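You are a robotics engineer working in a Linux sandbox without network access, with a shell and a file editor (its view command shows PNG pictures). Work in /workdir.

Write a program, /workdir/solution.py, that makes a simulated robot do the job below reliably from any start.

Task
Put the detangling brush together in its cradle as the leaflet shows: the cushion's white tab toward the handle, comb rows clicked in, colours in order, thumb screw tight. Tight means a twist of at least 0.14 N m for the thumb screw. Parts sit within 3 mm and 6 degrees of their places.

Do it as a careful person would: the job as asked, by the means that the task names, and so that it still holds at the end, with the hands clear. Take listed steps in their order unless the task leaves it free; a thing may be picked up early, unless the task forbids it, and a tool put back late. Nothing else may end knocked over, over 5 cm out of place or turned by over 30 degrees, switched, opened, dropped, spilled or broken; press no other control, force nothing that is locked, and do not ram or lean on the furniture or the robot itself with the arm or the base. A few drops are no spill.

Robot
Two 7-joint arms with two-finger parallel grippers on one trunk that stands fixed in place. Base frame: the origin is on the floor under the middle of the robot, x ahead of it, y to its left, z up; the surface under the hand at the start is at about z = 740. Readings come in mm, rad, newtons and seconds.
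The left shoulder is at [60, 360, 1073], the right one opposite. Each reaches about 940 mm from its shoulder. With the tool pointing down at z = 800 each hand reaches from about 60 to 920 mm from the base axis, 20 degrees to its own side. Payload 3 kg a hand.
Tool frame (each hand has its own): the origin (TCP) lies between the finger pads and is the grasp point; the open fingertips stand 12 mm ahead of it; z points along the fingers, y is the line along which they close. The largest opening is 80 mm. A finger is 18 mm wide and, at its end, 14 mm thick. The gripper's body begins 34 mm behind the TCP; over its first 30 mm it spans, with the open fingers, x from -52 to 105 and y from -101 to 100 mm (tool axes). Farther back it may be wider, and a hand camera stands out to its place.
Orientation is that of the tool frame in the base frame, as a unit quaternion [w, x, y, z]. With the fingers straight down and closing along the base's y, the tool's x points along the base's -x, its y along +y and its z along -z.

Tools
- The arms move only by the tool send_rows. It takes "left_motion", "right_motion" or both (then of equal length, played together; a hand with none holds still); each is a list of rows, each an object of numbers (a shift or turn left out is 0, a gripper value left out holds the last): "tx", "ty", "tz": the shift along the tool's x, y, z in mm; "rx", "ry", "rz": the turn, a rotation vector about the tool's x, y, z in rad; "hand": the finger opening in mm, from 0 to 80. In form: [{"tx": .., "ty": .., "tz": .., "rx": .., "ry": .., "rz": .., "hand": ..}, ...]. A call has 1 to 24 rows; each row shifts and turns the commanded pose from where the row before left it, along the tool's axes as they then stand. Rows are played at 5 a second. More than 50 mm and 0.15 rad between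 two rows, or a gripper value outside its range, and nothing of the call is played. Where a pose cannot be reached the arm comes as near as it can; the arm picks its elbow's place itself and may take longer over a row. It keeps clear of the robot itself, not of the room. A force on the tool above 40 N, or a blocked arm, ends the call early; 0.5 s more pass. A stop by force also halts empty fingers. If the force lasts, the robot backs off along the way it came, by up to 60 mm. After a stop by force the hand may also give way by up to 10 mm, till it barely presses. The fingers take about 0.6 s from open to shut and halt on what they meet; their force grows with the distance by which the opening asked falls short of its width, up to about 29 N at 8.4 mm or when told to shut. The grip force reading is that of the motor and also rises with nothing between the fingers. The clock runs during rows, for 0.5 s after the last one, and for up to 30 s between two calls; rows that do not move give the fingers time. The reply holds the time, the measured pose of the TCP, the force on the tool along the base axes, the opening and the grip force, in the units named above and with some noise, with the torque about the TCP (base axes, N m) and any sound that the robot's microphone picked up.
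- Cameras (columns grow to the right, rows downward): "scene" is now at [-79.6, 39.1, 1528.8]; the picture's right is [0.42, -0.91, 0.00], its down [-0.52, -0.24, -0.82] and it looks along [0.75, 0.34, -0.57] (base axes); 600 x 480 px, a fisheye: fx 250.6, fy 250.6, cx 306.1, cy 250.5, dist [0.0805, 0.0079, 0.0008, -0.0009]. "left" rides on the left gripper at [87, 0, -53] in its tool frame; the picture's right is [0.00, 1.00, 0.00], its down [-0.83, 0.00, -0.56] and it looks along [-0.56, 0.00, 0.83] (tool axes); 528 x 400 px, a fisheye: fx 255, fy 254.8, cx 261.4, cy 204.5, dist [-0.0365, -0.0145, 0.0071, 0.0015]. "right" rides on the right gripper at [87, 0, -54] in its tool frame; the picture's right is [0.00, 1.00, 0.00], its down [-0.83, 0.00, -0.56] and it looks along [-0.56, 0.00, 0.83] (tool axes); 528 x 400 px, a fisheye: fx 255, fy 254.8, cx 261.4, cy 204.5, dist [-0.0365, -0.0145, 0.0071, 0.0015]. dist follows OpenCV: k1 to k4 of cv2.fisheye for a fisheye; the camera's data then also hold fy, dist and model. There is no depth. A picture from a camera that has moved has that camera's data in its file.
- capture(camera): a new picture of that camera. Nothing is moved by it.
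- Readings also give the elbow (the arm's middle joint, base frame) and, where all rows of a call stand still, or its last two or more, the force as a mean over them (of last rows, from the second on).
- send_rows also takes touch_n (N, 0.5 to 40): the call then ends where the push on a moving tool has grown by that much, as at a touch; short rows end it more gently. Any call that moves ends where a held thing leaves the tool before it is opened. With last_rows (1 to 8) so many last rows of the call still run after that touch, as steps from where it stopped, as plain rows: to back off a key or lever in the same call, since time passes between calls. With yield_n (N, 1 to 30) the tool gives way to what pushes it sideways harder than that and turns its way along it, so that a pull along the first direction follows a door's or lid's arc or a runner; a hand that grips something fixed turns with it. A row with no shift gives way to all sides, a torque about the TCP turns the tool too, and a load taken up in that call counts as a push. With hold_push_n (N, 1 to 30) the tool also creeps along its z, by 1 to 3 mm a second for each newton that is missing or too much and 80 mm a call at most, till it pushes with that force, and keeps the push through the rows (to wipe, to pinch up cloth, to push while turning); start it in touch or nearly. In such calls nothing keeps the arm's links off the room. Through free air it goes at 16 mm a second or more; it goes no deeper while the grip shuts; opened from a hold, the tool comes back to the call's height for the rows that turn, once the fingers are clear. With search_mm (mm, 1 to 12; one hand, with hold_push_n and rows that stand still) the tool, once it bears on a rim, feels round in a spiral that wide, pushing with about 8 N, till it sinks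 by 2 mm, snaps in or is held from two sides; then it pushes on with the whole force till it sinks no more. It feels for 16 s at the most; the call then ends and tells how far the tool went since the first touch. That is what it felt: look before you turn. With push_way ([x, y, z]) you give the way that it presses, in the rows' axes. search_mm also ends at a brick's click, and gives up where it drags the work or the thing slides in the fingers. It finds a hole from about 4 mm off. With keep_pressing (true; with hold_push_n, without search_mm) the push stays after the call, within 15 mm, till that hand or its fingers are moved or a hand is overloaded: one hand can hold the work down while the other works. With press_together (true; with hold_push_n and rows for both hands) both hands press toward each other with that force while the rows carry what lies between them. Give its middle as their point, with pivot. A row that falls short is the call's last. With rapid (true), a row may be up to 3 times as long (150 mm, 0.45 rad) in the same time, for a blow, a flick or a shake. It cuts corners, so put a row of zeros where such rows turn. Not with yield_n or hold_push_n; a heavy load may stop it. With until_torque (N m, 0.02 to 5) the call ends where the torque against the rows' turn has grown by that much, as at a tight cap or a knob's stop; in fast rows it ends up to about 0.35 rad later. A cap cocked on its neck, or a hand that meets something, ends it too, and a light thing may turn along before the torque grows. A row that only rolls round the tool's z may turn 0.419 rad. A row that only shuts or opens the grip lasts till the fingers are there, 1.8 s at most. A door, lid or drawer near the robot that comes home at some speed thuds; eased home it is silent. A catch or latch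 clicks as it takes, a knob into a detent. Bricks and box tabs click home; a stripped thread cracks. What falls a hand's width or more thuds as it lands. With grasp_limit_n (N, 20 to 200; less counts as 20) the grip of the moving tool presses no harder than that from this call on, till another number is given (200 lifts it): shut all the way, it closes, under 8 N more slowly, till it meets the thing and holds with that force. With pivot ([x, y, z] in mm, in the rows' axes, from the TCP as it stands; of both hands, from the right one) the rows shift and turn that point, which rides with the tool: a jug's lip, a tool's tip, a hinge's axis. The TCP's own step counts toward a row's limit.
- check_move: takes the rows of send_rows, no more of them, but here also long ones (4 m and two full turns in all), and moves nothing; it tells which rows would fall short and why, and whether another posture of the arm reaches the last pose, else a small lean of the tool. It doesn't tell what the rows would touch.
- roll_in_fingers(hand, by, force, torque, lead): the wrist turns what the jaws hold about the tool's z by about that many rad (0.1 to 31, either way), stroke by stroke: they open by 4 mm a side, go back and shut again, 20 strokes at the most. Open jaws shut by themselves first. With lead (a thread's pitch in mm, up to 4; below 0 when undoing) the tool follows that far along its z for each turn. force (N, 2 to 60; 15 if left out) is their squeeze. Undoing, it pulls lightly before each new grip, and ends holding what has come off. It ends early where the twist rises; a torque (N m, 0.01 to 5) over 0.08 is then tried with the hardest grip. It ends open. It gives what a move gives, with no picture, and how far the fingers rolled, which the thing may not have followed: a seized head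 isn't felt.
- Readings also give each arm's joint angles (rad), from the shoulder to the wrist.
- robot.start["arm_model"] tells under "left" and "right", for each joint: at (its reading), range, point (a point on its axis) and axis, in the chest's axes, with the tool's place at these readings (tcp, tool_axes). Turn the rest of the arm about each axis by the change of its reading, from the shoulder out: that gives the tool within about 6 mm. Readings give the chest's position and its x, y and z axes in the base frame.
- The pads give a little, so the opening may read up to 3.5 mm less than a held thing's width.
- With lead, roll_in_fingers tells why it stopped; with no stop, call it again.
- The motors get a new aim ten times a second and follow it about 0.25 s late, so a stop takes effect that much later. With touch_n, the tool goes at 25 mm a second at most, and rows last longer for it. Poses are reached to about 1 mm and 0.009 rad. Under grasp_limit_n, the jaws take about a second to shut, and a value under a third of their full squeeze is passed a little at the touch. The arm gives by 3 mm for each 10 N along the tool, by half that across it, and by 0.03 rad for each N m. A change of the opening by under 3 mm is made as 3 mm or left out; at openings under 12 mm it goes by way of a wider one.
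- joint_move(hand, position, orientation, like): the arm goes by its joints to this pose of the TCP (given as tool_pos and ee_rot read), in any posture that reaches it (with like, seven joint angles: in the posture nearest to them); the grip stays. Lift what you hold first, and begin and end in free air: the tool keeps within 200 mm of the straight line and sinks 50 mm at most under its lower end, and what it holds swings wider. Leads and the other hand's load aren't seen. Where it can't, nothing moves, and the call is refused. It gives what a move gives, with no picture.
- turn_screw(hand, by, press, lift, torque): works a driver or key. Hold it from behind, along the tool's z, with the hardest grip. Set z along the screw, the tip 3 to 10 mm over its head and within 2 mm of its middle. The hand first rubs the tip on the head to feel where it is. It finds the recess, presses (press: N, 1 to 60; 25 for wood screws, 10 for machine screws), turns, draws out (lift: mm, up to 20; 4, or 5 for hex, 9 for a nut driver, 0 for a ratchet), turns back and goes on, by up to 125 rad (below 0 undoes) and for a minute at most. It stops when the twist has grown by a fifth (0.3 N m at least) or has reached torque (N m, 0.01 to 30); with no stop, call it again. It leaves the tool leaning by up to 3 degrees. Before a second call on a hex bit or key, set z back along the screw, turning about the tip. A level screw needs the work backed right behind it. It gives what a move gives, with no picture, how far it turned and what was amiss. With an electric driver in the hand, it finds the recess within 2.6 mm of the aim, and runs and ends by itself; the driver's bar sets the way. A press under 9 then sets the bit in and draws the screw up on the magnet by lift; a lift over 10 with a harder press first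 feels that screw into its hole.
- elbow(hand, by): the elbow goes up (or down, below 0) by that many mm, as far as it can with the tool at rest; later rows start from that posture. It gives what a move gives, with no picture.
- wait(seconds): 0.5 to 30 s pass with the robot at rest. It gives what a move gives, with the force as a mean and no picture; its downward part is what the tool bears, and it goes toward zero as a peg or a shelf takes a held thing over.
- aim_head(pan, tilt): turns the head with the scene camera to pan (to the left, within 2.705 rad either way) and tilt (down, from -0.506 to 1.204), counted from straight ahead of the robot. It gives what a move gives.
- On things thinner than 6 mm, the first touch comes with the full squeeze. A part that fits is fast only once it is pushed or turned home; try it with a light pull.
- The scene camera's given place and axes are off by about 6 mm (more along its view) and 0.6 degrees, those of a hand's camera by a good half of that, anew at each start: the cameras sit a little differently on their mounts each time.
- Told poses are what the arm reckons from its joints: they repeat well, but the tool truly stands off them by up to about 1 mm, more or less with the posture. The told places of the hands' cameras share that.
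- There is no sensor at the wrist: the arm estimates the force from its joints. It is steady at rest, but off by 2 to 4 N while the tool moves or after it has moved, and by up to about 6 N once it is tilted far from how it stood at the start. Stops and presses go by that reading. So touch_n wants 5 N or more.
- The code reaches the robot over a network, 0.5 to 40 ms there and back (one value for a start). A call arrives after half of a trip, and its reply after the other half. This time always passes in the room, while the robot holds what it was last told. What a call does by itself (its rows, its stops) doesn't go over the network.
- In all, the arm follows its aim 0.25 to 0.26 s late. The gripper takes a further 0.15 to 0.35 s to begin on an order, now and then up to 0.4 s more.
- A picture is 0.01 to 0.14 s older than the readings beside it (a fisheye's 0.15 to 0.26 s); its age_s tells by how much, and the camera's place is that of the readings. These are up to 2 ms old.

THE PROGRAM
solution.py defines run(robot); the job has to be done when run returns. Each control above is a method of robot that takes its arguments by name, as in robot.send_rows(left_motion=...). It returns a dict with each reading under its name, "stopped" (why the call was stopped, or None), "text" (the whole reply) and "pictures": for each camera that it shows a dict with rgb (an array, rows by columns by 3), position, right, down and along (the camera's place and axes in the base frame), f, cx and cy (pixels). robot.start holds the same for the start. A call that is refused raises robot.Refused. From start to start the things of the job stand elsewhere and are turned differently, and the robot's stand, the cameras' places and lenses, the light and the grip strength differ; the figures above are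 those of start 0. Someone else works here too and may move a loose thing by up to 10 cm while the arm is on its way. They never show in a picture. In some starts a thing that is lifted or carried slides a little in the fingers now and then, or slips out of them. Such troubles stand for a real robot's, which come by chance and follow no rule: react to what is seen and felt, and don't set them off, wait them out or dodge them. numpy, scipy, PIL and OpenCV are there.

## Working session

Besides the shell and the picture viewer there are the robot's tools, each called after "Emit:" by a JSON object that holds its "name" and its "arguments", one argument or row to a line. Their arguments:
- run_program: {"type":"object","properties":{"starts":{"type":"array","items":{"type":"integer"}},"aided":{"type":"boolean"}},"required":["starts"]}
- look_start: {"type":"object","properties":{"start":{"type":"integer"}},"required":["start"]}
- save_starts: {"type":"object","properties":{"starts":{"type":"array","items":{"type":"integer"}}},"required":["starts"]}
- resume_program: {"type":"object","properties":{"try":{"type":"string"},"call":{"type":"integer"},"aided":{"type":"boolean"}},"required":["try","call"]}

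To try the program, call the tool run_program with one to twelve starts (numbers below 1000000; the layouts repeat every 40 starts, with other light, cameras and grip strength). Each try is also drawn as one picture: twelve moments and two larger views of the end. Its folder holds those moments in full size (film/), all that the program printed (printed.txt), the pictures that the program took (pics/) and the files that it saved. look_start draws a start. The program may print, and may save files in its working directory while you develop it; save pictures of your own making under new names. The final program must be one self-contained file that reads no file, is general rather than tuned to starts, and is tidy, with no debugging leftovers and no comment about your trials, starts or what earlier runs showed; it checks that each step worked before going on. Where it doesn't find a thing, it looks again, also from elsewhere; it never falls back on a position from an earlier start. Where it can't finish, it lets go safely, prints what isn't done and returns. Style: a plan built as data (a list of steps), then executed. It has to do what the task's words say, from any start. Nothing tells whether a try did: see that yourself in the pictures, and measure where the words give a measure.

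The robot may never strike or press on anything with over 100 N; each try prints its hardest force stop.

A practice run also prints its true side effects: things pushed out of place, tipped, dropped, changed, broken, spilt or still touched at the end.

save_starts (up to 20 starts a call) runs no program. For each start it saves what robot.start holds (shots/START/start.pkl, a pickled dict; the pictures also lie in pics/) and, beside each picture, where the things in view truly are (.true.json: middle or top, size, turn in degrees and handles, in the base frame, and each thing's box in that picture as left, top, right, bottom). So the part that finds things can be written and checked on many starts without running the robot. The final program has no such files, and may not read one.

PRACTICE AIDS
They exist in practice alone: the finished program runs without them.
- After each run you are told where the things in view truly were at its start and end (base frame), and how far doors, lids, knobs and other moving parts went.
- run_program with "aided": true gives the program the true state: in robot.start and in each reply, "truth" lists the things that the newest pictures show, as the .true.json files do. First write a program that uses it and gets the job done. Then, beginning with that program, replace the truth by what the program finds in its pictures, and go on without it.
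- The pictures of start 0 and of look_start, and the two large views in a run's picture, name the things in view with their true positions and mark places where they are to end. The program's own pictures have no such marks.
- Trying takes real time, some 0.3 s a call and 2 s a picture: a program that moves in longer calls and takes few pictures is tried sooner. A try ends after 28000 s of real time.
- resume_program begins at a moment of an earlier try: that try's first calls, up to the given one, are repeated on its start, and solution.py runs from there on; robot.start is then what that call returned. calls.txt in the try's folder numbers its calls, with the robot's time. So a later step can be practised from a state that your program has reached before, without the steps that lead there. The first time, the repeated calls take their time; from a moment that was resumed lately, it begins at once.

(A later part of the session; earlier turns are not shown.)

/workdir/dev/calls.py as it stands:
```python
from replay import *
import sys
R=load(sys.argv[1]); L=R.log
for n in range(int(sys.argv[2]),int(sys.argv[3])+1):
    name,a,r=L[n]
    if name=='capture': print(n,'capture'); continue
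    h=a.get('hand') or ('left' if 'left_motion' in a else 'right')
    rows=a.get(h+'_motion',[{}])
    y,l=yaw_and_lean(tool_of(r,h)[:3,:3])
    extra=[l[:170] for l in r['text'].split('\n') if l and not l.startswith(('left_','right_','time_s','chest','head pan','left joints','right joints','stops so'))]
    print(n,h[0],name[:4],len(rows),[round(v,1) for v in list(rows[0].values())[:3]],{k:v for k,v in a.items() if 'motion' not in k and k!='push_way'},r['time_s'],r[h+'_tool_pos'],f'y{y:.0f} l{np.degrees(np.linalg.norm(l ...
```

Emit:
{"name": "run_program", "arguments": {
  "starts": [146,147,148,149,150,151,152,153,154,155],
  "aided": true
}}

```text
start 146: the program ran to its end; ended at 1849 s after 942 calls; force stops 0; side effects: none; picture: runs/037_start146/film.png
truly, at the start (base frame, mm): brush cushion middle [478.0, 80.0, 746.0], turned -159.0 degrees; brush frame middle [739.0, 89.0, 744.0], turned -18.0 degrees; red comb row middle [676.0, -356.0, 744.0], turned 101.0 degrees; orange comb row middle [784.0, -84.0, 744.0], turned -9.0 degrees; yellow comb row middle [447.0, -97.0, 744.0], turned 140.0 degrees; green comb row middle [777.0, -244.0, 744.0], turned 19.0 degrees; blue comb row middle [733.0, 88.0, 744.0], turned -115.0 degrees; thumb screw middle [794.0, 0.0, 751.0], turned -162.0 degrees; thumb nut middle [566.0, -422.0, 747.0], turned -90.0 degrees; thumb nut middle [626.0, -422.0, 747.0], turned -90.0 degrees; hair towel middle [702.0, 289.0, 761.0], its own corners [[778.0, 365.0, 743.0], [710.0, 308.0, 743.0], [563.0, 343.0, 778.0], [666.0, 167.0, 746.0]], 28% lying open; crank middle [723.0, -413.0, 759.0], turned -5.0 degrees; mill stand middle [631.0, -552.0, 810.0], turned -90.0 degrees; brush back middle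 [591.0, -138.0, 755.0], turned -90.0 degrees; bridge bar middle [746.0, -552.0, 745.0], turned -87.0 degrees
truly, at the end (base frame, mm): brush cushion middle [592.0, -83.0, 763.0], turned -90.0 degrees; brush frame middle [592.0, -93.0, 766.0], turned -90.0 degrees; red comb row middle [592.0, -49.0, 777.0], turned -90.0 degrees; orange comb row middle [592.0, -65.0, 777.0], turned -90.0 degrees; yellow comb row middle [592.0, -81.0, 777.0], turned -89.0 degrees; green comb row middle [592.0, -97.0, 777.0], turned -90.0 degrees; blue comb row middle [592.0, -113.0, 777.0], turned -91.0 degrees; thumb screw middle [591.0, -145.0, 769.0], turned -144.0 degrees; thumb nut middle [566.0, -422.0, 747.0], turned -90.0 degrees; thumb nut middle [626.0, -422.0, 747.0], turned -90.0 degrees; mill stand middle [631.0, -552.0, 810.0], turned -90.0 degrees
TIGHT 6 troubles

start 147: the program ran to its end; ended at 1892 s after 961 calls; force stops 0; side effects: none; picture: runs/037_start147/film.png
truly, at the start (base frame, mm): brush cushion middle [426.0, -27.0, 746.0], turned 107.0 degrees; brush frame middle [656.0, 55.0, 744.0], turned 5.0 degrees; red comb row middle [688.0, -339.0, 744.0], turned 160.0 degrees; orange comb row middle [740.0, 22.0, 744.0], turned -154.0 degrees; yellow comb row middle [526.0, -15.0, 744.0], turned -6.0 degrees; green comb row middle [698.0, -408.0, 744.0], turned 17.0 degrees; blue comb row middle [668.0, -109.0, 745.0], turned 161.0 degrees; thumb screw middle [766.0, -91.0, 751.0], turned -91.0 degrees; thumb nut middle [566.0, -472.0, 747.0], turned -90.0 degrees; brush back middle [591.0, -188.0, 755.0], turned -90.0 degrees; thumb nut middle [626.0, -472.0, 747.0], turned -90.0 degrees; hair towel middle [702.0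, 239.0, 761.0], its own corners [[778.0, 315.0, 743.0], [710.0, 258.0, 743.0], [563.0, 293.0, 778.0], [666.0, 117.0, 746.0]], 28% lying open; mill stand middle [631.0, -602.0, 810.0], turned -90.0 degrees; crank middle [723.0, -463.0, 759.0], turned -5.0 degrees
truly, at the end (base frame, mm): brush cushion middle [592.0, -134.0, 763.0], turned -90.0 degrees; brush frame middle [593.0, -144.0, 766.0], turned -90.0 degrees; red comb row middle [592.0, -99.0, 777.0], turned -89.0 degrees; orange comb row middle [592.0, -115.0, 777.0], turned -91.0 degrees; yellow comb row middle [592.0, -131.0, 777.0], turned -89.0 degrees; green comb row middle [592.0, -147.0, 777.0], turned -90.0 degrees; blue comb row middle [592.0, -163.0, 777.0], turned 90.0 degrees; thumb screw middle [591.0, -195.0, 769.0], turned -159.0 degrees; thumb nut middle [566.0, -472.0, 747.0], turned -90.0 degrees; thumb nut middle [626.0, -472.0, 747.0], turned -90.0 degrees; mill stand middle [631.0, -602.0, 810.0], turned -90.0 degrees
TIGHT 9 troubles

start 148: the program ran to its end; ended at 1807 s after 910 calls; force stops 0; side effects: none; picture: runs/037_start148/film.png
truly, at the start (base frame, mm): brush cushion middle [592.0, 239.0, 746.0], turned -98.0 degrees; brush frame middle [706.0, 249.0, 744.0], turned -17.0 degrees; red comb row middle [786.0, 125.0, 744.0], turned 71.0 degrees; orange comb row middle [802.0, 22.0, 744.0], turned -106.0 degrees; yellow comb row middle [741.0, -18.0, 748.0], turned 64.0 degrees; green comb row middle [501.0, 48.0, 744.0], turned -65.0 degrees; blue comb row middle [741.0, -163.0, 744.0], turned 51.0 degrees; thumb screw middle [723.0, -102.0, 751.0], turned 70.0 degrees; thumb nut middle [626.0, -272.0, 747.0], turned -90.0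 degrees; thumb nut middle [566.0, -272.0, 747.0], turned -90.0 degrees; crank middle [723.0, -263.0, 759.0], turned -5.0 degrees; brush back middle [591.0, 12.0, 755.0], turned -90.0 degrees; hair towel middle [701.0, 439.0, 761.0], its own corners [[778.0, 515.0, 743.0], [710.0, 458.0, 743.0], [563.0, 493.0, 778.0], [666.0, 317.0, 746.0]], 28% lying open; mill stand middle [631.0, -402.0, 810.0], turned -90.0 degrees; bridge bar middle [746.0, -402.0, 745.0], turned -87.0 degrees; leaflet middle [933.0, 68.0, 873.0], turned -90.0 degrees
truly, at the end (base frame, mm): brush cushion middle [591.0, 65.0, 763.0], turned -90.0 degrees; brush frame middle [590.0, 55.0, 766.0], turned -91.0 degrees; red comb row middle [591.0, 99.0, 777.0], turned -90.0 degrees; orange comb row middle [591.0, 83.0, 777.0], turned -91.0 degrees; yellow comb row middle [591.0, 67.0, 777.0], turned -90.0 degrees; green comb row middle [591.0, 51.0, 777.0], turned -92.0 degrees; blue comb row middle [591.0, 36.0, 777.0], turned -90.0 degrees; thumb screw middle [591.0, 4.0, 769.0], turned -129.0 degrees; coarse sieve middle [566.0, -552.0, 753.0], turned -90.0 degrees; mill stand middle [631.0, -402.0, 810.0], turned -90.0 degrees; thumb nut middle [566.0, -272.0, 747.0], turned -90.0 degrees; fine sieve middle [656.0, -552.0, 753.0], turned -90.0 degrees; thumb nut middle [626.0, -272.0, 747.0], turned -90.0 degrees
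TIGHT 6 troubles

start 149: the program ran to its end; ended at 2636 s after 1255 calls; force stops 2, the hardest at 40 N; side effects: none; picture: runs/037_start149/film.png
truly, at the start (base frame, mm): brush cushion middle [477.0, 108.0, 746.0], turned -146.0 degrees; brush frame middle [645.0, 96.0, 744.0], turned 6.0 degrees; red comb row middle [543.0, -236.0, 744.0], turned 23.0 degrees; orange comb row middle [698.0, -244.0, 744.0], turned -165.0 degrees; yellow comb row middle [782.0, -274.0, 744.0], turned 43.0 degrees; green comb row middle [772.0, 138.0, 744.0], turned -62.0 degrees; blue comb row middle [785.0, 29.0, 744.0], turned -7.0 degrees; thumb screw middle [586.0, -321.0, 751.0], turned 33.0 degrees; thumb nut middle [566.0, -372.0, 747.0], turned -90.0 degrees; thumb nut middle [626.0, -372.0, 747.0], turned -90.0 degrees; hair towel middle [701.0, 339.0, 761.0], its own corners [[778.0, 415.0, 743.0], [710.0, 358.0, 743.0], [563.0, 393.0, 778.0], [666.0, 217.0, 746.0]], 28% lying open; mill stand middle [631.0, -502.0, 810.0], turned -90.0 degrees; crank middle [723.0, -363.0, 759.0], turned -5.0 degrees; brush back middle [591.0, -88.0, 755.0], turned -90.0 degrees; bridge bar middle [746.0, -502.0, 745.0], turned -87.0 degrees; leaflet middle [933.0, -32.0, 873.0], turned -90.0 degrees
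truly, at the end (base frame, mm): brush cushion middle [549.0, -44.0, 759.0], turned -90.0 degrees; brush frame middle [443.0, 128.0, 744.0], turned -90.0 degrees; red comb row middle [543.0, -236.0, 744.0], turned 23.0 degrees; orange comb row middle [698.0, -244.0, 744.0], turned -165.0 degrees; yellow comb row middle [782.0, -274.0, 744.0], turned 43.0 degrees; green comb row middle [772.0, 138.0, 744.0], turned -62.0 degrees; blue comb row middle [785.0, 29.0, 744.0], turned -7.0 degrees; thumb screw middle [586.0, -321.0, 751.0], turned 33.0 degrees; thumb nut middle [566.0, -372.0, 747.0], turned -90.0 degrees; mill stand middle [631.0, -502.0, 810.0], turned -90.0 degrees; thumb nut middle [626.0, -372.0, 747.0], turned -90.0 degrees; coarse sieve middle [566.0, -652.0, 753.0], turned -90.0 degrees
FAILED 9 troubles

start 150: the program ran to its end; ended at 1874 s after 969 calls; force stops 0; side effects: none; picture: runs/037_start150/film.png
truly, at the start (base frame, mm): brush cushion middle [484.0, 56.0, 746.0], turned -90.0 degrees; brush frame middle [576.0, 247.0, 744.0], turned 15.0 degrees; red comb row middle [702.0, 136.0, 745.0], turned 115.0 degrees; orange comb row middle [780.0, 88.0, 744.0], turned 110.0 degrees; yellow comb row middle [733.0, 271.0, 744.0], turned -23.0 degrees; green comb row middle [733.0, -148.0, 744.0], turned -19.0 degrees; blue comb row middle [592.0, -159.0, 744.0], turned -5.0 degrees; thumb screw middle [662.0, 13.0, 751.0], turned 27.0 degrees; thumb nut middle [566.0, -272.0, 747.0], turned -90.0 degrees; thumb nut middle [626.0, -272.0, 747.0], turned -90.0 degrees; crank middle [723.0, -264.0, 759.0], turned -5.0 degrees; brush back middle [591.0, 12.0, 755.0], turned -90.0 degrees; hair towel middle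 [702.0, 439.0, 761.0], its own corners [[778.0, 515.0, 743.0], [710.0, 458.0, 743.0], [563.0, 493.0, 778.0], [666.0, 316.0, 746.0]], 28% lying open; mill stand middle [631.0, -402.0, 810.0], turned -90.0 degrees; bridge bar middle [746.0, -402.0, 745.0], turned -87.0 degrees
truly, at the end (base frame, mm): brush cushion middle [591.0, 65.0, 763.0], turned -90.0 degrees; brush frame middle [591.0, 55.0, 766.0], turned -90.0 degrees; red comb row middle [591.0, 99.0, 777.0], turned -89.0 degrees; orange comb row middle [591.0, 83.0, 777.0], turned -90.0 degrees; yellow comb row middle [591.0, 67.0, 777.0], turned -90.0 degrees; green comb row middle [591.0, 51.0, 777.0], turned -90.0 degrees; blue comb row middle [591.0, 35.0, 777.0], turned -89.0 degrees; thumb screw middle [591.0, 4.0, 769.0], turned -104.0 degrees; coarse sieve middle [566.0, -552.0, 753.0], turned -90.0 degrees; mill stand middle [631.0, -402.0, 810.0], turned -90.0 degrees; thumb nut middle [566.0, -272.0, 747.0], turned -90.0 degrees; fine sieve middle [656.0, -552.0, 753.0], turned -90.0 degrees; thumb nut middle [626.0, -272.0, 747.0], turned -90.0 degrees
TIGHT 6 troubles

start 151: the program ran to its end; ended at 1456 s after 736 calls; force stops 0; side effects: none; picture: runs/037_start151/film.png
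truly, at the start (base frame, mm): brush cushion middle [393.0, 85.0, 746.0], turned -30.0 degrees; brush frame middle [717.0, 151.0, 744.0], turned -7.0 degrees; red comb row middle [582.0, -211.0, 744.0], turned 123.0 degrees; orange comb row middle [623.0, 195.0, 744.0], turned -178.0 degrees; yellow comb row middle [762.0, -41.0, 744.0], turned -149.0 degrees; green comb row middle [535.0, 224.0, 744.0], turned 110.0 degrees; blue comb row middle [661.0, -95.0, 744.0], turned -128.0 degrees; thumb screw middle [761.0, -134.0, 751.0], turned -52.0 degrees; thumb nut middle [566.0, -322.0, 747.0], turned -90.0 degrees; thumb nut middle [626.0, -322.0, 747.0], turned -90.0 degrees; mill stand middle [631.0, -452.0, 810.0], turned -90.0 degrees; crank middle [723.0, -313.0, 759.0], turned -5.0 degrees; brush back middle [591.0, -38.0, 755.0], turned -90.0 degrees; bridge bar middle [746.0, -452.0, 745.0], turned -87.0 degrees; hair towel middle [701.0, 389.0, 761.0], its own corners [[778.0, 465.0, 743.0], [710.0, 408.0, 743.0], [563.0, 443.0, 778.0], [666.0, 267.0, 746.0]], 28% lying open; coarse sieve middle [566.0, -602.0, 753.0], turned -90.0 degrees
truly, at the end (base frame, mm): brush cushion middle [590.0, 15.0, 763.0], turned -90.0 degrees; brush frame middle [590.0, 5.0, 766.0], turned -90.0 degrees; red comb row middle [590.0, 49.0, 777.0], turned -90.0 degrees; orange comb row middle [590.0, 33.0, 777.0], turned -89.0 degrees; yellow comb row middle [590.0, 17.0, 777.0], turned -89.0 degrees; green comb row middle [590.0, 1.0, 777.0], turned 89.0 degrees; blue comb row middle [590.0, -15.0, 777.0], turned -90.0 degrees; thumb screw middle [591.0, -46.0, 769.0], turned -122.0 degrees; thumb nut middle [566.0, -322.0, 747.0], turned -90.0 degrees; coarse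 sieve middle [566.0, -602.0, 753.0], turned -90.0 degrees; mill stand middle [631.0, -452.0, 810.0], turned -90.0 degrees; thumb nut middle [626.0, -322.0, 747.0], turned -90.0 degrees
TIGHT 3 troubles

start 152: the program ran to its end; ended at 2942 s after 1161 calls; force stops 6, the hardest at 40 N; side effects: none; picture: runs/037_start152/film.png
truly, at the start (base frame, mm): brush cushion middle [666.0, 62.0, 746.0], turned 172.0 degrees; brush frame middle [806.0, 5.0, 744.0], turned 105.0 degrees; red comb row middle [722.0, -411.0, 744.0], turned -94.0 degrees; orange comb row middle [709.0, -224.0, 744.0], turned -23.0 degrees; yellow comb row middle [556.0, -33.0, 744.0], turned -156.0 degrees; green comb row middle [646.0, -43.0, 747.0], turned 106.0 degrees; blue comb row middle [798.0, -106.0, 747.0], turned 0.0 degrees; thumb screw middle [776.0, -335.0, 751.0], turned -61.0 degrees; thumb nut middle [616.0, -472.0, 747.0], turned -90.0 degrees; thumb nut middle [676.0, -472.0, 747.0], turned -90.0 degrees; brush back middle [641.0, -188.0, 755.0], turned -90.0 degrees; crank middle [773.0, -463.0, 759.0], turned -5.0 degrees; mill stand middle [681.0, -602.0, 810.0], turned -90.0 degrees; hair towel middle [752.0, 239.0, 761.0], its own corners [[828.0, 315.0, 743.0], [760.0, 258.0, 743.0], [613.0, 293.0, 778.0], [716.0, 117.0, 746.0]], 28% lying open; bridge bar middle [796.0, -602.0, 745.0], turned -87.0 degrees
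truly, at the end (base frame, mm): brush cushion middle [598.0, -119.0, 758.0], turned -90.0 degrees; brush frame middle [806.0, 5.0, 744.0], turned 105.0 degrees; red comb row middle [722.0, -411.0, 744.0], turned -94.0 degrees; orange comb row middle [592.0, 50.0, 744.0], turned -90.0 degrees; yellow comb row middle [492.0, 28.0, 744.0], turned -90.0 degrees; green comb row middle [432.0, -131.0, 744.0], turned -59.0 degrees; blue comb row middle [798.0, -106.0, 747.0], turned 0.0 degrees; thumb screw middle [776.0, -335.0, 751.0], turned -61.0 degrees; thumb nut middle [616.0, -472.0, 747.0], turned -90.0 degrees; thumb nut middle [676.0, -472.0, 747.0], turned -90.0 degrees
FAILED 9 troubles

start 153: the program ran to its end; ended at 1656 s after 842 calls; force stops 0; side effects: none; picture: runs/037_start153/film.png
truly, at the start (base frame, mm): brush cushion middle [509.0, -102.0, 746.0], turned 59.0 degrees; brush frame middle [803.0, 11.0, 744.0], turned 105.0 degrees; red comb row middle [567.0, 1.0, 744.0], turned 57.0 degrees; orange comb row middle [657.0, -385.0, 744.0], turned 19.0 degrees; yellow comb row middle [819.0, -199.0, 744.0], turned 178.0 degrees; green comb row middle [712.0, 40.0, 744.0], turned -122.0 degrees; blue comb row middle [740.0, -373.0, 744.0], turned -64.0 degrees; thumb screw middle [712.0, -313.0, 751.0], turned -108.0 degrees; thumb nut middle [616.0, -472.0, 747.0], turned -90.0 degrees; thumb nut middle [676.0, -472.0, 747.0], turned -90.0 degrees; brush back middle [641.0, -188.0, 755.0], turned -90.0 degrees; crank middle [773.0, -463.0, 759.0], turned -5.0 degrees; mill stand middle [681.0, -602.0, 810.0], turned -90.0 degrees; hair towel middle [752.0, 239.0, 761.0], its own corners [[828.0, 315.0,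 743.0], [760.0, 258.0, 743.0], [613.0, 293.0, 778.0], [716.0, 117.0, 746.0]], 28% lying open
truly, at the end (base frame, mm): brush cushion middle [642.0, -133.0, 763.0], turned -90.0 degrees; brush frame middle [642.0, -143.0, 766.0], turned -90.0 degrees; red comb row middle [641.0, -99.0, 777.0], turned -88.0 degrees; orange comb row middle [641.0, -115.0, 777.0], turned -90.0 degrees; yellow comb row middle [642.0, -131.0, 777.0], turned -89.0 degrees; green comb row middle [642.0, -147.0, 777.0], turned -89.0 degrees; blue comb row middle [642.0, -163.0, 777.0], turned -89.0 degrees; thumb screw middle [642.0, -195.0, 769.0], turned -61.0 degrees; thumb nut middle [616.0, -472.0, 747.0], turned -90.0 degrees; thumb nut middle [676.0, -472.0, 747.0], turned -90.0 degrees
TIGHT 5 troubles

start 154: the program ran to its end; ended at 1636 s after 826 calls; force stops 0; side effects: none; picture: runs/037_start154/film.png
truly, at the start (base frame, mm): brush cushion middle [550.0, 178.0, 746.0], turned 162.0 degrees; brush frame middle [729.0, 135.0, 744.0], turned -13.0 degrees; red comb row middle [644.0, 218.0, 744.0], turned -23.0 degrees; orange comb row middle [697.0, -271.0, 744.0], turned 161.0 degrees; yellow comb row middle [816.0, -165.0, 744.0], turned 164.0 degrees; green comb row middle [716.0, 9.0, 744.0], turned -91.0 degrees; blue comb row middle [556.0, -29.0, 744.0], turned 117.0 degrees; thumb screw middle [717.0, -192.0, 751.0], turned -65.0 degrees; brush back middle [641.0, -38.0, 755.0], turned -90.0 degrees; hair towel middle [751.0, 389.0, 761.0], its own corners [[828.0, 465.0, 743.0], [760.0, 408.0, 743.0], [613.0, 443.0, 778.0], [716.0, 267.0, 746.0]], 28% lying open; thumb nut middle [616.0, -322.0, 747.0], turned -90.0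 degrees; thumb nut middle [676.0, -322.0, 747.0], turned -90.0 degrees; crank middle [773.0, -313.0, 759.0], turned -5.0 degrees
truly, at the end (base frame, mm): brush cushion middle [642.0, 16.0, 763.0], turned -91.0 degrees; brush frame middle [642.0, 7.0, 766.0], turned -90.0 degrees; red comb row middle [642.0, 51.0, 777.0], turned -90.0 degrees; orange comb row middle [642.0, 35.0, 777.0], turned -90.0 degrees; yellow comb row middle [642.0, 19.0, 777.0], turned -91.0 degrees; green comb row middle [641.0, 3.0, 777.0], turned -90.0 degrees; blue comb row middle [641.0, -13.0, 777.0], turned -91.0 degrees; thumb screw middle [641.0, -45.0, 769.0], turned -86.0 degrees; thumb nut middle [616.0, -322.0, 747.0], turned -90.0 degrees; coarse sieve middle [616.0, -602.0, 753.0], turned -90.0 degrees; mill stand middle [681.0, -452.0, 810.0], turned -90.0 degrees
TIGHT 5 troubles

start 155: the program ran to its end; ended at 1780 s after 909 calls; force stops 0; side effects: none; picture: runs/037_start155/film.png
truly, at the start (base frame, mm): brush cushion middle [613.0, 184.0, 746.0], turned 87.0 degrees; brush frame middle [795.0, 170.0, 744.0], turned -145.0 degrees; red comb row middle [838.0, -164.0, 744.0], turned -124.0 degrees; orange comb row middle [837.0, -84.0, 744.0], turned -57.0 degrees; yellow comb row middle [687.0, 205.0, 744.0], turned 112.0 degrees; green comb row middle [802.0, 4.0, 745.0], turned -5.0 degrees; blue comb row middle [540.0, 116.0, 744.0], turned 50.0 degrees; thumb screw middle [622.0, -199.0, 751.0], turned 0.0 degrees; brush back middle [641.0, -38.0, 755.0], turned -90.0 degrees; hair towel middle [751.0, 389.0, 761.0], its own corners [[828.0, 465.0, 743.0], [760.0, 408.0, 743.0], [613.0, 443.0, 778.0], [716.0, 267.0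, 746.0]], 28% lying open; thumb nut middle [616.0, -322.0, 747.0], turned -90.0 degrees; thumb nut middle [676.0, -322.0, 747.0], turned -90.0 degrees; crank middle [773.0, -313.0, 759.0], turned -5.0 degrees
truly, at the end (base frame, mm): brush cushion middle [641.0, 15.0, 763.0], turned -90.0 degrees; brush frame middle [641.0, 5.0, 766.0], turned -91.0 degrees; red comb row middle [641.0, 50.0, 777.0], turned -90.0 degrees; orange comb row middle [641.0, 34.0, 777.0], turned -90.0 degrees; yellow comb row middle [641.0, 18.0, 777.0], turned 90.0 degrees; green comb row middle [641.0, 2.0, 777.0], turned -90.0 degrees; blue comb row middle [641.0, -14.0, 777.0], turned -90.0 degrees; thumb screw middle [641.0, -46.0, 769.0], turned -129.0 degrees; thumb nut middle [616.0, -322.0, 747.0], turned -90.0 degrees; coarse sieve middle [616.0, -602.0, 753.0], turned -90.0 degrees; mill stand middle [681.0, -452.0, 810.0], turned -90.0 degrees
TIGHT 7 troubles
```

```bash
cd /workdir; sed -n '12,75p' runs/037_start149/trace.txt | cut -c1-230; echo; grep -v '^[# ]' runs/037_start149/trace.txt | cut -c1-200;  grep -v '^[# ]' runs/037_start152/trace.txt | cut -c1-200
```

```text
     frame [645.5  95.3 743.8] r0/0 ov 0.84 sup 0.97 nv3 err [ 0.5 -0.7 -0.2] ttilt 0
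     thumb screw [ 586.5 -322.9  750.2] r0/0 ov 0.76 sup 0.87 nv3 err [ 0.5 -1.9 -0.8] ttilt 90
   #74 inspect -> cushion [476.7 107.1 745.9] r0/0 ov 0.94 sup 0.83 nv3 err [-0.3 -0.9 -0.1] ttilt 0
#74 t119 approach fit right w41 m5.0 lean 0 cushion [476.7 107.1 745.9] r0/0 ov 0.94 sup 0.83 nv3 err [-0.3 -0.9 -0.1] ttilt 0
   #86 pick -> op 38.4
put the cushion in, tab toward the handle: DROPPED at [-31.  -9.   0.]
#92 t154 lay_back op 0.0 held True
#97 t162 seek cushion
   #100 seek -> cushion [553.9 -41.9 746. ] r1/0 ov 0.83 sup 0.42 nv1 err [  4.9   2.1 -13. ] ttilt 44
   #106 inspect -> cushion [550.6 -44.2 758.6] r0/40 ov 0.85 sup 0.39 nv3 err [ 1.6 -0.2 -0.4] ttilt 44
   #117 inspect -> frame [645.6  95.4 743.8] r0/0 ov 0.76 sup 0.81 nv3 err [ 0.6 -0.6 -0.2] ttilt 0
#117 t218 approach shift right w56 m5.0 lean 0 frame [645.6  95.4 743.8] r0/0 ov 0.76 sup 0.81 nv3 err [ 0.6 -0.6 -0.2] ttilt 0
   #128 pick -> op 55.1
#134 t264 approach shift right w56 m5.0 lean 0 frame [441.5 127.5 743.8] r0/0  err [ 0.5  0.5 -0.2] ttilt 0
   #142 pick -> op 55.2
#148 t298 approach shift right w56 m5.0 lean 0 frame [441.5 127.5 743.8] r0/0  err [ 0.5 -1.5 -0.2] ttilt 0
   #155 pick -> op 55.1
#161 t327 approach shift right w56 m5.0 lean 0 frame [441.5 127.5 743.8] r0/0  err [-0.5 -0.5 -0.2] ttilt 0
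   #168 pick -> op 55.1
#174 t356 approach shift right w56 m5.0 lean 0 frame [441.5 127.5 743.8] r0/0  err [-0.5 -1.5 -0.2] ttilt 0
   #181 pick -> op 55.1
#187 t383 approach shift right w56 m5.0 lean 0 frame [441.5 127.5 743.8] r0/0  err [-0.5 -0.5 -0.2] ttilt 0
   #194 pick -> op 55.1
#200 t412 approach shift right w56 m5.0 lean 0 frame [441.5 127.5 743.8] r0/0  err [-0.5 -0.5 -0.2] ttilt 0
   #207 pick -> op 55.1
#213 t440 approach shift right w56 m5.0 lean 0 frame [441.5 127.5 743.8] r0/0  err [-0.5 -1.5 -0.2] ttilt 0
   #220 pick -> op 55.2
#226 t469 approach shift right w56 m5.0 lean 0 frame [441.5 127.5 743.8] r0/0  err [-0.5 -0.5 -0.2] ttilt 0
   #233 pick -> op 55.1
#239 t497 approach shift right w56 m5.0 lean 0 frame [441.5 127.5 743.8] r0/0  err [-0.5 -1.5 -0.2] ttilt 0
   #246 pick -> op 55.1
#252 t527 approach shift right w56 m5.0 lean 0 frame [441.5 127.5 743.8] r0/0  err [-0.5 -1.5 -0.2] ttilt 0
   #259 pick -> op 55.1
      #264 send_rows {} [441.8, 135.3, 752.3] F [1.0, 0.3, 2.0] op 64.1 ['stops so far: 1, the hardest at 40 N', 'stopped in row 1 (right hand): the force on the tool passed its limit at 40 N (the readings are from after the stop)
#265 t555 approach shift right w56 m5.0 lean 0 frame [441.5 127.5 743.8] r0/0  err [-0.5 -1.5 -0.2] ttilt 0
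   #272 pick -> op 55.0
put the cushion in, tab toward the handle: the cushion did not get to its place
#278 t583 lay_back op 64.0 held False
#282 t589 approach shift right w56 m5.0 lean 0 frame [441.5 127.5 743.8] r0/0  err [-2.5 -1.5 -0.2] ttilt 0
   #285 approach -> REPLAN frame [444.9 127.5 743.8] r0/0 ov 0.68 sup 0.74 nv1 err [ 0.9 -1.5 -0.2] ttilt 0
#285 t604 approach shift right w56 m5.0 lean 0 frame [444.9 127.5 743.8] r0/0 ov 0.68 sup 0.74 nv1 err [ 0.9 -1.5 -0.2] ttilt 0
   #292 pick -> op 54.9
#298 t631 approach shift right w56 m5.0 lean 0 frame [441.5 127.5 743.8] r0/0  err [ 2.5 -1.5 -0.2] ttilt 0
   #305 pick -> op 55.1
#311 t659 approach shift right w56 m5.0 lean 0 frame [441.5 127.5 743.8] r0/0  err [-0.5 -0.5 -0.2] ttilt 0
   #318 pick -> op 55.1
      #320 send_rows {} [441.8, 134.5, 767.6] F [0.3, 0.6, 0.8] op 45.2 ['stops so far: 1, the hardest at 40 N', 'stopped in row 1 (right hand): the held thing left the tool']
put the cushion in, tab toward the handle: the right arm was stopped: stopped in row 1 (right hand): the held thing left the tool; the commanded pose is now the measured one
#320 t679 lay_back op 45.2 held True
#325 t687 seek frame
   #328 seek -> frame [442.  128.1 743.8] r0/0 ov 0.81 sup 0.74 nv1 err [ 0.   0.1 -0.2] ttilt 0
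   #334 inspect -> frame [442.1 127.9 743.8] r0/0 ov 0.84 sup 0.79 nv3 err [ 0.1 -0.1 -0.2] ttilt 0
#334 t710 approach shift right w56 m5.0 lean 0 frame [442.1 127.9 743.8] r0/0 ov 0.84 sup 0.79 nv3 err [ 0.1 -0.1 -0.2] ttilt 0
   #346 pick -> op 55.1
#352 t752 approach shift right w56 m5.0 lean 0 frame [441.5 127.5 743.8] r0/0  err [-0.5 -0.5 -0.2] ttilt 0
   #359 pick -> op 55.0
      #363 send_rows {'touch_n': 6.0} [442.3, 135.6, 753.9] F [1.0, 0.0, 2.2] op 55.0 ['stops so far: 1, the hardest at 40 N', 'stopped in row 14 (right hand): TOUCH']
#365 t781 approach shift right w56 m5.0 lean 0 frame [441.5 127.5 743.8] r0/0  err [-0.5 -0.5 -0.2] ttilt 0
   #372 pick -> op 54.9
#378 t810 approach shift right w56 m5.0 lean 0 frame [441.5 127.5 743.8] r0/0  err [-0.5 -0.5 -0.2] ttilt 0
   #385 pick -> op 55.1
#391 t837 approach shift right w56 m5.0 lean 0 frame [441.5 127.5 743.8] r0/0  err [-1.5 -0.5 -0.2] ttilt 0
   #398 pick -> op 55.1
#404 t866 approach shift right w56 m5.0 lean 0 frame [441.5 127.5 743.8] r0/0  err [-0.5 -1.5 -0.2] ttilt 0

put the cushion in, tab toward the handle: DROPPED at [-31.  -9.   0.]
put the cushion in, tab toward the handle: the cushion did not get to its place
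put the cushion in, tab toward the handle: the right arm was stopped: stopped in row 1 (right hand): the held thing left the tool; the commanded pose is now the measured one
put the cushion in, tab toward the handle: the cushion did not get to its place
put the cushion in, tab toward the handle: the cushion did not get to its place
put the cushion in, tab toward the handle: the cushion did not get to its place
put the cushion in, tab toward the handle: the cushion did not get to its place
put the cushion in, tab toward the handle: the cushion did not get to its place
Not done: put the cushion in, tab toward the handle; click the red comb row in; click the orange comb row in; click the yellow comb row in; click the green comb row in; click the blue comb row in; lay
END calls 1255 t 2636 cpu 1010
put the cushion in, tab toward the handle: DROPPED at [-29.  16.   0.]
put the cushion in, tab toward the handle: the right arm was stopped: stopped in row 3 (right hand): the held thing left the tool; the commanded pose is now the measured one
put the cushion in, tab toward the handle: the cushion did not get to its place
put the cushion in, tab toward the handle: the cushion did not get to its place
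put the cushion in, tab toward the handle: the cushion did not get to its place
put the cushion in, tab toward the handle: the fingers did not close on the orange row as expected
put the cushion in, tab toward the handle: the cushion did not get to its place
put the cushion in, tab toward the handle: the cushion did not get to its place
Not done: put the cushion in, tab toward the handle; click the red comb row in; click the orange comb row in; click the yellow comb row in; click the green comb row in; click the blue comb row in; lay
END calls 1161 t 2942 cpu 1452
```

View /workdir/runs/037_start149/film.png

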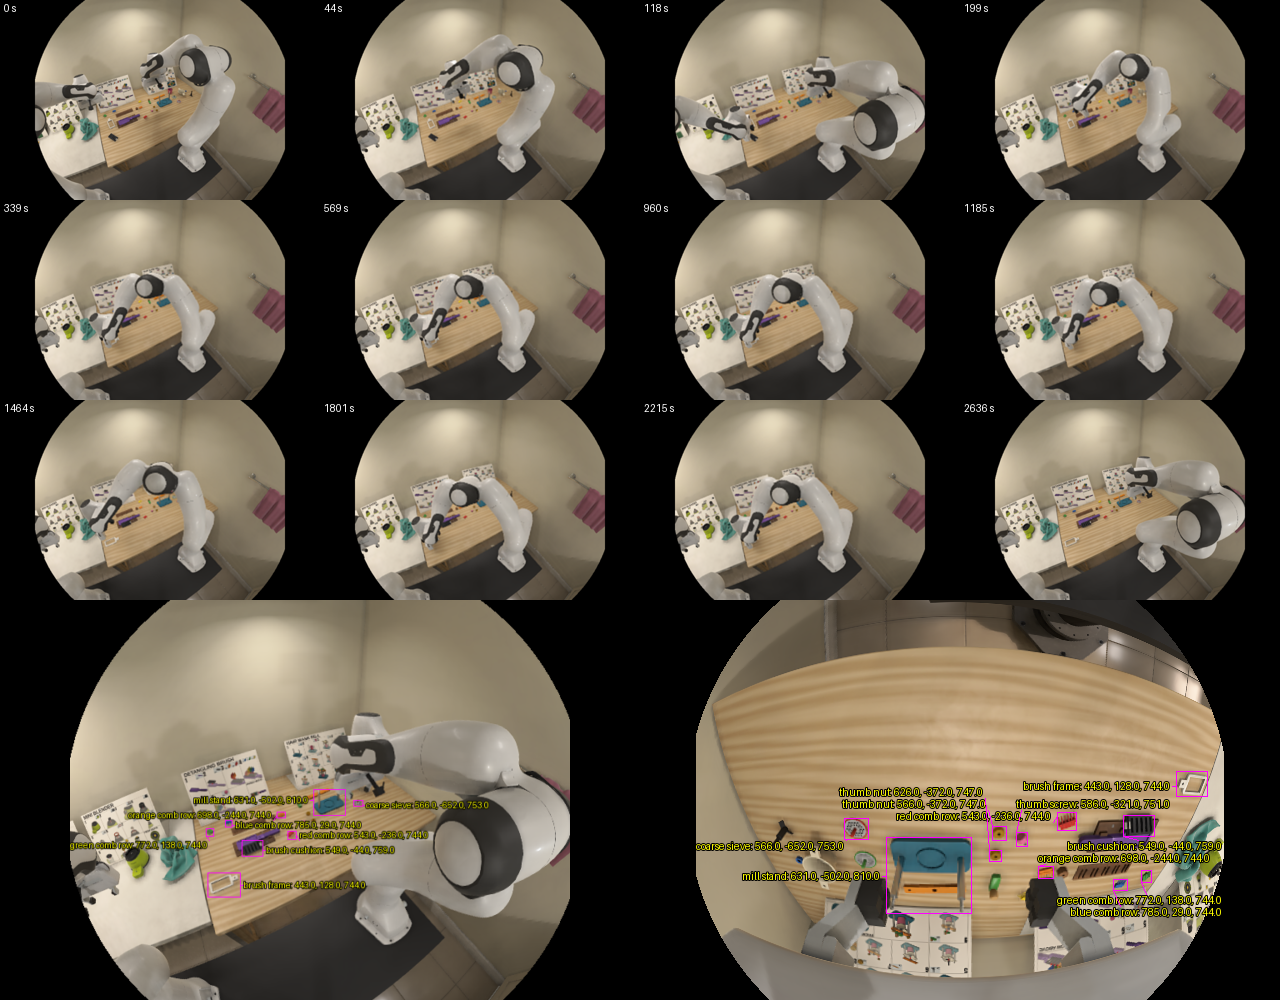

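```bash
cd /workdir && ./py dev/calls.py 037_start149 258 266 | cut -c1-220; cat dev/replay.py; sed -n '14,40p' runs/037_start152/trace.txt | cut -c1-200; grep '40 N (the' runs/037_start152/trace.txt runs/037_start149/trace.txt | cut -c1-170
```

```text
258 r send 6 [0.0, 0.0, 1.0] {'touch_n': 6.0} 546.0 [442.1, 136.0, 752.5] y90 l0 [1.8, -0.8, 1.8] 67.1  
259 r send 3 [0.0] {} 547.6 [442.1, 136.0, 752.4] y90 l0 [1.9, -1.0, 1.8] 55.1  
260 r send 1 [0.0, -0.0, -13.8] {} 548.4 [441.9, 135.7, 765.8] y90 l0 [0.8, 0.1, 0.2] 55.1  
261 r send 1 [0.0, 0.6, -0.1] {} 549.1 [442.0, 136.1, 766.1] y90 l0 [0.4, 0.4, 0.6] 55.1  
262 r send 1 [0.0, 0.0, 1.1] {'touch_n': 8.0} 549.9 [442.0, 136.0, 764.8] y90 l0 [0.5, 0.8, 1.0] 55.1  
263 r send 14 [-0.0, 0.0, 1.0] {'touch_n': 6.0} 553.2 [441.9, 135.7, 752.2] y90 l0 [1.0, 1.1, 4.2] 55.1  
264 r send 3 [64.0] {} 554.0 [441.8, 135.3, 752.3] y90 l0 [1.0, 0.3, 2.0] 64.1 ['stopped in row 1 (right hand): the force on the tool passed its limit at 40 N (the readings are from after the stop); the commanded pose is
265 r send 3 [0.0, 0.0, -10.0] {} 555.1 [442.3, 135.5, 782.5] y90 l0 [0.4, 0.1, 1.4] 64.1  
266 r send 1 [0.3, 0.5, -1.4] {} 566.6 [442.3, 135.6, 783.5] y90 l0 [0.1, -0.1, 1.0] 67.1  
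"""replay a logged run offline: R=load(dir); views by call number"""
import sys; sys.path.insert(0,'/workdir/dev')
from lib import *
np.set_printoptions(suppress=True,linewidth=200)
def load(d):
    d=d if '/' in d else glob.glob(f'/workdir/runs/{d}')[0]
    L=pickle.load(open(d+'/log.pkl','rb'))
    files=dict(zip([i for i,l in enumerate(L) if l[0]=='capture'],sorted((f for f in glob.glob(d+'/pics/*.png') if '/000_' not in f),key=lambda f:int(os.path.basename(f).split('_')[0]))))
    class Robot:
        replay=1
        class Refused(Exception): pass
        class Over(BaseException): pass
        def __init__(s): s.n=0; s.log=L; s.dir=d; s.start=s.full(0); s.stop=10**9
        def full(s,n):
            r=dict(L[n][2]); r['pictures']={k:dict(v,rgb=cv2.imread(files[n] if n else f'{d}/pics/000_{k}.png')[...,::-1].copy()) for k,v in r['pictures'].items()}; return r
        def view(s,n,mount=None):
            r=s.full(n); cam=L[n][1]['camera']; r={**next(l[2] for l in L[n::-1] if cam+'_ee_rot' in l[2]),**r}; return View(r['pictures'][cam],tool_of(r,cam),r[cam+'_opening'],np.zeros(6) if mount is None else mount)
        def __getattr__(s,name):
            def call(**a):
                s.n+=1
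                if s.n>=min(len(L),s.stop+1) or L[s.n][0]!=name: raise s.Over(f'at {s.n}: {name}')
                return s.full(s.n)
            return call
    return Robot()
def upto(d,n):
    """the Job as it stood when call n had been answered and the next call was asked for"""
    R=load(d); R.stop=n; J=Job(R)
    try:
        for words,action,*a in PLAN:
            for _ in range(ATTEMPTS):
                try: action(J,*a); break
                except Stopped as e: print('  ',R.n,words,e); J.recover()
    except R.Over as e: print('replay ended',e)
    return J,R
def mounts_of(d):
    """quick: calibrate only"""
    import types
    R=load(d); J=Job(R); J.bench.take_stock=lambda v:None; J.survey(); return J,R
def states(d):
    R=load(d); return R,pickle.load(open(R.dir+'/state.pkl','rb'))
def bench_at(R,S,n):
    s=S[n]; B=Bench()
    for k,p in s['poses'].items():
        B.parts[k].pose=p; B.parts[k].fitted=k in s['fitted']; B.parts[k].views=[view_at(R,S,m,n) for m in s['views'][k] if m]
    for k in ('table','leaflet','clutter','large','wood'): setattr(B,k,s[k])
    return B
def view_at(R,S,n,now=None):
    cam=R.log[n][1]['camera']; last=max(m for m in S if R.log[m][1]['camera']==cam)
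    v=R.view(n,S[last]['mount']); v.n=n; return v
   #76 inspect -> cushion [665.6  61.8 746.5] r0/0 ov 0.90 sup 0.90 nv3 err [-0.4 -0.2  0.5] ttilt 0
#76 t123 approach fit right w41 m5.0 lean 0 cushion [665.6  61.8 746.5] r0/0 ov 0.90 sup 0.90 nv3 err [-0.4 -0.2  0.5] ttilt 0
   #88 pick -> op 38.4
put the cushion in, tab toward the handle: DROPPED at [-29.  16.   0.]
#95 t167 lay_back op 0.0 held True
#100 t175 seek cushion
   #103 seek -> cushion [ 601.7 -117.8  755.8] r0/7 ov 0.80 sup 0.54 nv1 err [ 3.7  1.2 -2.2] ttilt 39
   #109 inspect -> cushion [ 598.6 -118.2  758.8] r0/40 ov 0.89 sup 0.87 nv3 err [0.6 0.8 0.8] ttilt 39
   #115 inspect -> green row [646.8 -42.7 747.3] r0/12 ov 0.98 sup 0.70 nv3 err [0.8 0.3 0.3] ttilt 78
#115 t232 approach shift right w36.5 m5.0 lean 0 green row [646.8 -42.7 747.3] r0/12 ov 0.98 sup 0.70 nv3 err [0.8 0.3 0.3] ttilt 78
   #123 pick -> op 36.2
   #136 inspect -> yellow row [556.8 -32.1 744.5] r0/0 ov 0.97 sup 0.84 nv3 err [0.8 0.9 0.5] ttilt 90
#136 t314 approach shift right w36.5 m5.0 lean 0 yellow row [556.8 -32.1 744.5] r0/0 ov 0.97 sup 0.84 nv3 err [0.8 0.9 0.5] ttilt 90
   #144 pick -> op 36.2
   #157 inspect -> orange row [ 710.7 -223.6  744.5] r0/0 ov 0.84 sup 0.77 nv3 err [1.7 0.4 0.5] ttilt 90
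#157 t385 approach shift right w36.5 m5.0 lean 30 orange row [ 710.7 -223.6  744.5] r0/0 ov 0.84 sup 0.77 nv3 err [1.7 0.4 0.5] ttilt 90
   #165 pick -> op 36.2
      #167 send_rows {} [682.4, -155.9, 839.7] F [0.0, 0.1, -1.1] op 0.0 ['stopped in row 3 (right hand): the held thing left the tool']
put the cushion in, tab toward the handle: the right arm was stopped: stopped in row 3 (right hand): the held thing left the tool; the commanded pose is now the measured one
#167 t422 lay_back op 0.0 held True
#172 t432 seek orange row
   #177 seek -> orange row [ 706.6 -195.7  746.4] r0/14 ov 0.86 sup 0.84 nv1 err [1.6 0.3 0.4] ttilt 78
   #183 inspect -> orange row [ 706.1 -195.6  747.1] r0/14 ov 0.86 sup 0.66 nv3 err [1.1 0.4 1.1] ttilt 78
#183 t468 approach shift right w36.5 m1.5 lean 10 orange row [ 706.1 -195.6  747.1] r0/14 ov 0.86 sup 0.66 nv3 err [1.1 0.4 1.1] ttilt 78
   #191 pick -> op 36.0
#197 t514 approach shift right w36.5 m5.0 lean 0 orange row [592.   48.3 744.5] r0/0  err [ 0.  -1.7  0.5] ttilt 90
   #205 pick -> op 36.2
runs/037_start152/trace.txt:      #450 send_rows {} [592.2, 44.7, 752.6] F [-1.1, -0.4, -0.2] op 44.2 ['stops so far: 1, the hardest at 40 N', 'stopped in row 1 (right ha
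runs/037_start152/trace.txt:      #489 send_rows {} [592.4, 44.9, 752.4] F [0.1, 0.1, 0.0] op 44.2 ['stops so far: 2, the hardest at 40 N', 'stopped in row 2 (right hand)
runs/037_start152/trace.txt:      #528 send_rows {} [592.5, 44.8, 752.5] F [-0.3, -1.4, 0.1] op 39.4 ['stops so far: 3, the hardest at 40 N', 'stopped in row 1 (right han
runs/037_start152/trace.txt:      #586 send_rows {} [592.6, 44.9, 752.5] F [1.2, -1.1, -2.1] op 39.2 ['stops so far: 4, the hardest at 40 N', 'stopped in row 1 (right han
runs/037_start152/trace.txt:      #783 send_rows {} [593.0, 44.2, 752.8] F [-0.7, 0.5, -2.2] op 40.4 ['stops so far: 5, the hardest at 40 N', 'stopped in row 1 (right han
runs/037_start152/trace.txt:      #1039 send_rows {} [591.2, 44.7, 752.3] F [0.7, -1.5, 1.4] op 39.2 ['stops so far: 6, the hardest at 40 N', 'stopped in row 1 (left hand
runs/037_start149/trace.txt:      #264 send_rows {} [441.8, 135.3, 752.3] F [1.0, 0.3, 2.0] op 64.1 ['stops so far: 1, the hardest at 40 N', 'stopped in row 1 (right hand
runs/037_start149/trace.txt:      #984 send_rows {} [441.6, 135.4, 752.4] F [0.9, -0.1, 1.8] op 64.1 ['stops so far: 2, the hardest at 40 N', 'stopped in row 1 (right han
```

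```bash
cd /workdir && ./py dev/calls.py 037_start149 120 146 | cut -c1-150; echo; ./py dev/calls.py 037_start149 238 258 | cut -c1-150;
```

```text
120 l join 1 [] {'hand': 'left', 'position': [350.0, 450.0, 1049.800036893924], 'orientation': [0.0, 0.0, 1.0, 0.0], 'like': [0.258, 0.3, 0.093, 1.881
121 r send 15 [-19.3, 36.2, 16.4] {} 243.9 [639.4, 93.5, 804.1] y6 l0 [-0.5, -1.0, 1.0] 66.0  
122 r send 5 [0.2, 0.2, 4.1] {'touch_n': 8.0} 245.5 [639.2, 94.0, 783.4] y6 l0 [1.5, -0.8, 1.1] 66.0  
123 r send 2 [0.0] {} 246.4 [639.1, 94.0, 783.3] y6 l0 [1.4, -0.7, 1.0] 66.0  
124 capture
125 r send 1 [0.4, 0.2, 3.7] {} 248.7 [638.1, 95.1, 779.7] y7 l0 [1.5, -0.5, 0.8] 66.0  
126 r send 7 [-0.0, -0.0, 2.9] {'touch_n': 6.0} 250.6 [638.6, 94.5, 758.6] y7 l0 [0.3, -0.4, 1.2] 66.0  
127 r send 6 [0.0, -0.0, 1.0] {'touch_n': 6.0} 252.3 [638.8, 94.1, 753.5] y7 l0 [-0.4, -0.5, 1.5] 66.0  
128 r send 3 [0.0] {} 253.8 [638.8, 94.1, 753.5] y7 l0 [-0.4, -0.5, 1.5] 55.1  
129 r send 1 [0.0, 0.0, -14.7] {} 254.7 [638.1, 93.8, 767.3] y7 l0 [0.3, 0.3, 0.4] 55.1  
130 r send 8 [24.6, 7.5, -0.0] {} 256.8 [436.8, 132.3, 767.9] y-45 l0 [0.5, -0.7, 0.9] 55.1  
131 r send 1 [0.2, -0.1, 0.7] {'touch_n': 8.0} 257.6 [435.6, 132.4, 767.1] y-44 l0 [1.1, -0.9, 1.5] 55.1  
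132 r send 14 [-0.0, 0.0, 0.9] {'touch_n': 6.0} 260.9 [436.3, 131.8, 754.8] y-45 l0 [1.1, 0.1, 2.7] 55.1  
133 r send 3 [64.0] {} 262.4 [436.3, 131.7, 754.8] y-45 l0 [1.2, 0.2, 3.0] 64.1  
134 r send 3 [0.0, 0.0, -10.0] {} 263.5 [435.9, 131.8, 784.3] y-45 l0 [0.7, 0.3, -0.5] 64.1  
135 r send 24 [0.0, 0.0, 0.0] {} 280.6 [436.4, 132.4, 784.7] y128 l0 [0.2, -0.1, 2.0] 67.1  
136 r send 1 [-0.0, -0.0, 0.0] {} 281.3 [436.2, 132.3, 784.6] y135 l0 [-0.3, 0.2, 0.7] 67.1  
137 r send 2 [0.0] {} 282.2 [436.2, 132.4, 784.7] y135 l0 [-0.3, 0.0, 0.8] 67.1  
138 capture
139 r send 1 [0.6, 0.6, 4.3] {} 283.4 [435.7, 131.6, 780.0] y135 l0 [1.0, -0.4, 1.0] 67.1  
140 r send 7 [0.0, -0.0, 2.9] {'touch_n': 6.0} 285.4 [436.6, 131.6, 760.2] y135 l0 [1.0, 0.1, 1.6] 67.1  
141 r send 7 [-0.0, 0.0, 0.9] {'touch_n': 6.0} 287.3 [436.5, 131.6, 753.9] y135 l0 [0.2, 0.1, 1.8] 67.1  
142 r send 3 [0.0] {} 288.8 [435.7, 131.6, 753.4] y134 l0 [0.1, -0.9, 1.8] 55.2  
143 r send 1 [-0.0, -0.0, -14.9] {} 289.8 [435.9, 131.2, 768.9] y134 l0 [-0.2, 0.2, 1.2] 55.2  
144 r send 7 [0.1, -0.8, 0.0] {} 291.7 [441.0, 134.6, 768.2] y90 l0 [0.9, -0.5, 0.9] 55.2  
145 r send 1 [-0.0, -0.0, 1.3] {'touch_n': 8.0} 292.4 [441.3, 134.6, 767.4] y90 l0 [1.4, -0.9, 0.8] 55.2  
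146 r send 14 [0.0, -0.0, 1.0] {'touch_n': 6.0} 295.8 [441.0, 134.8, 753.4] y90 l0 [0.1, -0.3, 2.9] 55.2  

238 r send 3 [64.0] {} 496.0 [441.5, 135.9, 752.2] y90 l0 [0.7, 0.0, 4.0] 64.1  
239 r send 3 [-0.0, 0.0, -10.0] {} 497.1 [441.1, 135.5, 781.6] y90 l0 [1.0, 0.0, 0.6] 64.1  
240 r send 1 [0.3, -0.3, -0.8] {} 510.7 [441.2, 135.4, 782.3] y90 l0 [0.9, -0.2, 0.7] 67.1  
241 r send 2 [0.0] {} 511.6 [441.2, 135.4, 782.3] y90 l0 [0.8, -0.1, 0.6] 67.1  
242 capture
243 r send 1 [-0.6, -0.4, 3.9] {} 513.0 [441.8, 136.3, 778.3] y90 l0 [0.4, 0.0, 1.5] 67.1  
244 r send 7 [0.0, -0.0, 2.8] {'touch_n': 6.0} 514.9 [441.3, 136.1, 758.6] y90 l0 [1.9, 0.3, 2.2] 67.1  
245 r send 6 [0.0, -0.0, 1.0] {'touch_n': 6.0} 516.6 [441.9, 135.9, 752.8] y90 l0 [0.8, -0.3, 1.7] 67.1  
246 r send 3 [0.0] {} 518.6 [441.8, 135.9, 752.6] y90 l0 [0.9, -0.2, 1.6] 55.1  
247 r send 1 [0.0, -0.0, -14.0] {} 519.5 [441.6, 136.0, 767.0] y90 l0 [0.0, 0.8, 0.9] 55.1  
248 r send 1 [0.4, 0.4, -0.0] {} 520.2 [441.5, 136.2, 766.9] y90 l0 [-0.1, 0.9, 0.9] 55.1  
249 r send 1 [0.0, 0.0, 1.1] {'touch_n': 8.0} 520.9 [441.1, 135.1, 765.7] y90 l0 [0.8, 0.5, 0.9] 55.1  
250 r send 14 [-0.0, -0.0, 1.0] {'touch_n': 6.0} 524.3 [441.6, 135.7, 752.7] y90 l0 [0.7, 0.2, 3.0] 55.1  
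251 r send 3 [64.0] {} 525.8 [441.6, 135.6, 752.2] y90 l0 [0.2, 0.0, 2.2] 64.1  
252 r send 3 [0.0, 0.0, -10.0] {} 526.9 [441.8, 135.2, 781.4] y90 l0 [1.1, -0.6, 0.6] 64.1  
253 r send 1 [0.2, -0.1, -0.7] {} 540.1 [441.4, 135.5, 782.3] y90 l0 [1.1, -0.4, 0.5] 67.1  
254 r send 2 [0.0] {} 541.0 [441.4, 135.5, 782.3] y90 l0 [1.1, -0.5, 0.6] 67.1  
255 capture
256 r send 1 [-0.4, -0.6, 3.9] {} 542.4 [442.1, 136.4, 778.7] y90 l0 [0.0, 0.7, 1.4] 67.1  
257 r send 7 [0.0, -0.0, 2.9] {'touch_n': 6.0} 544.3 [442.4, 135.8, 758.4] y90 l0 [1.1, -0.4, 1.8] 67.1  
258 r send 6 [0.0, 0.0, 1.0] {'touch_n': 6.0} 546.0 [442.1, 136.0, 752.5] y90 l0 [1.8, -0.8, 1.8] 67.1  
```

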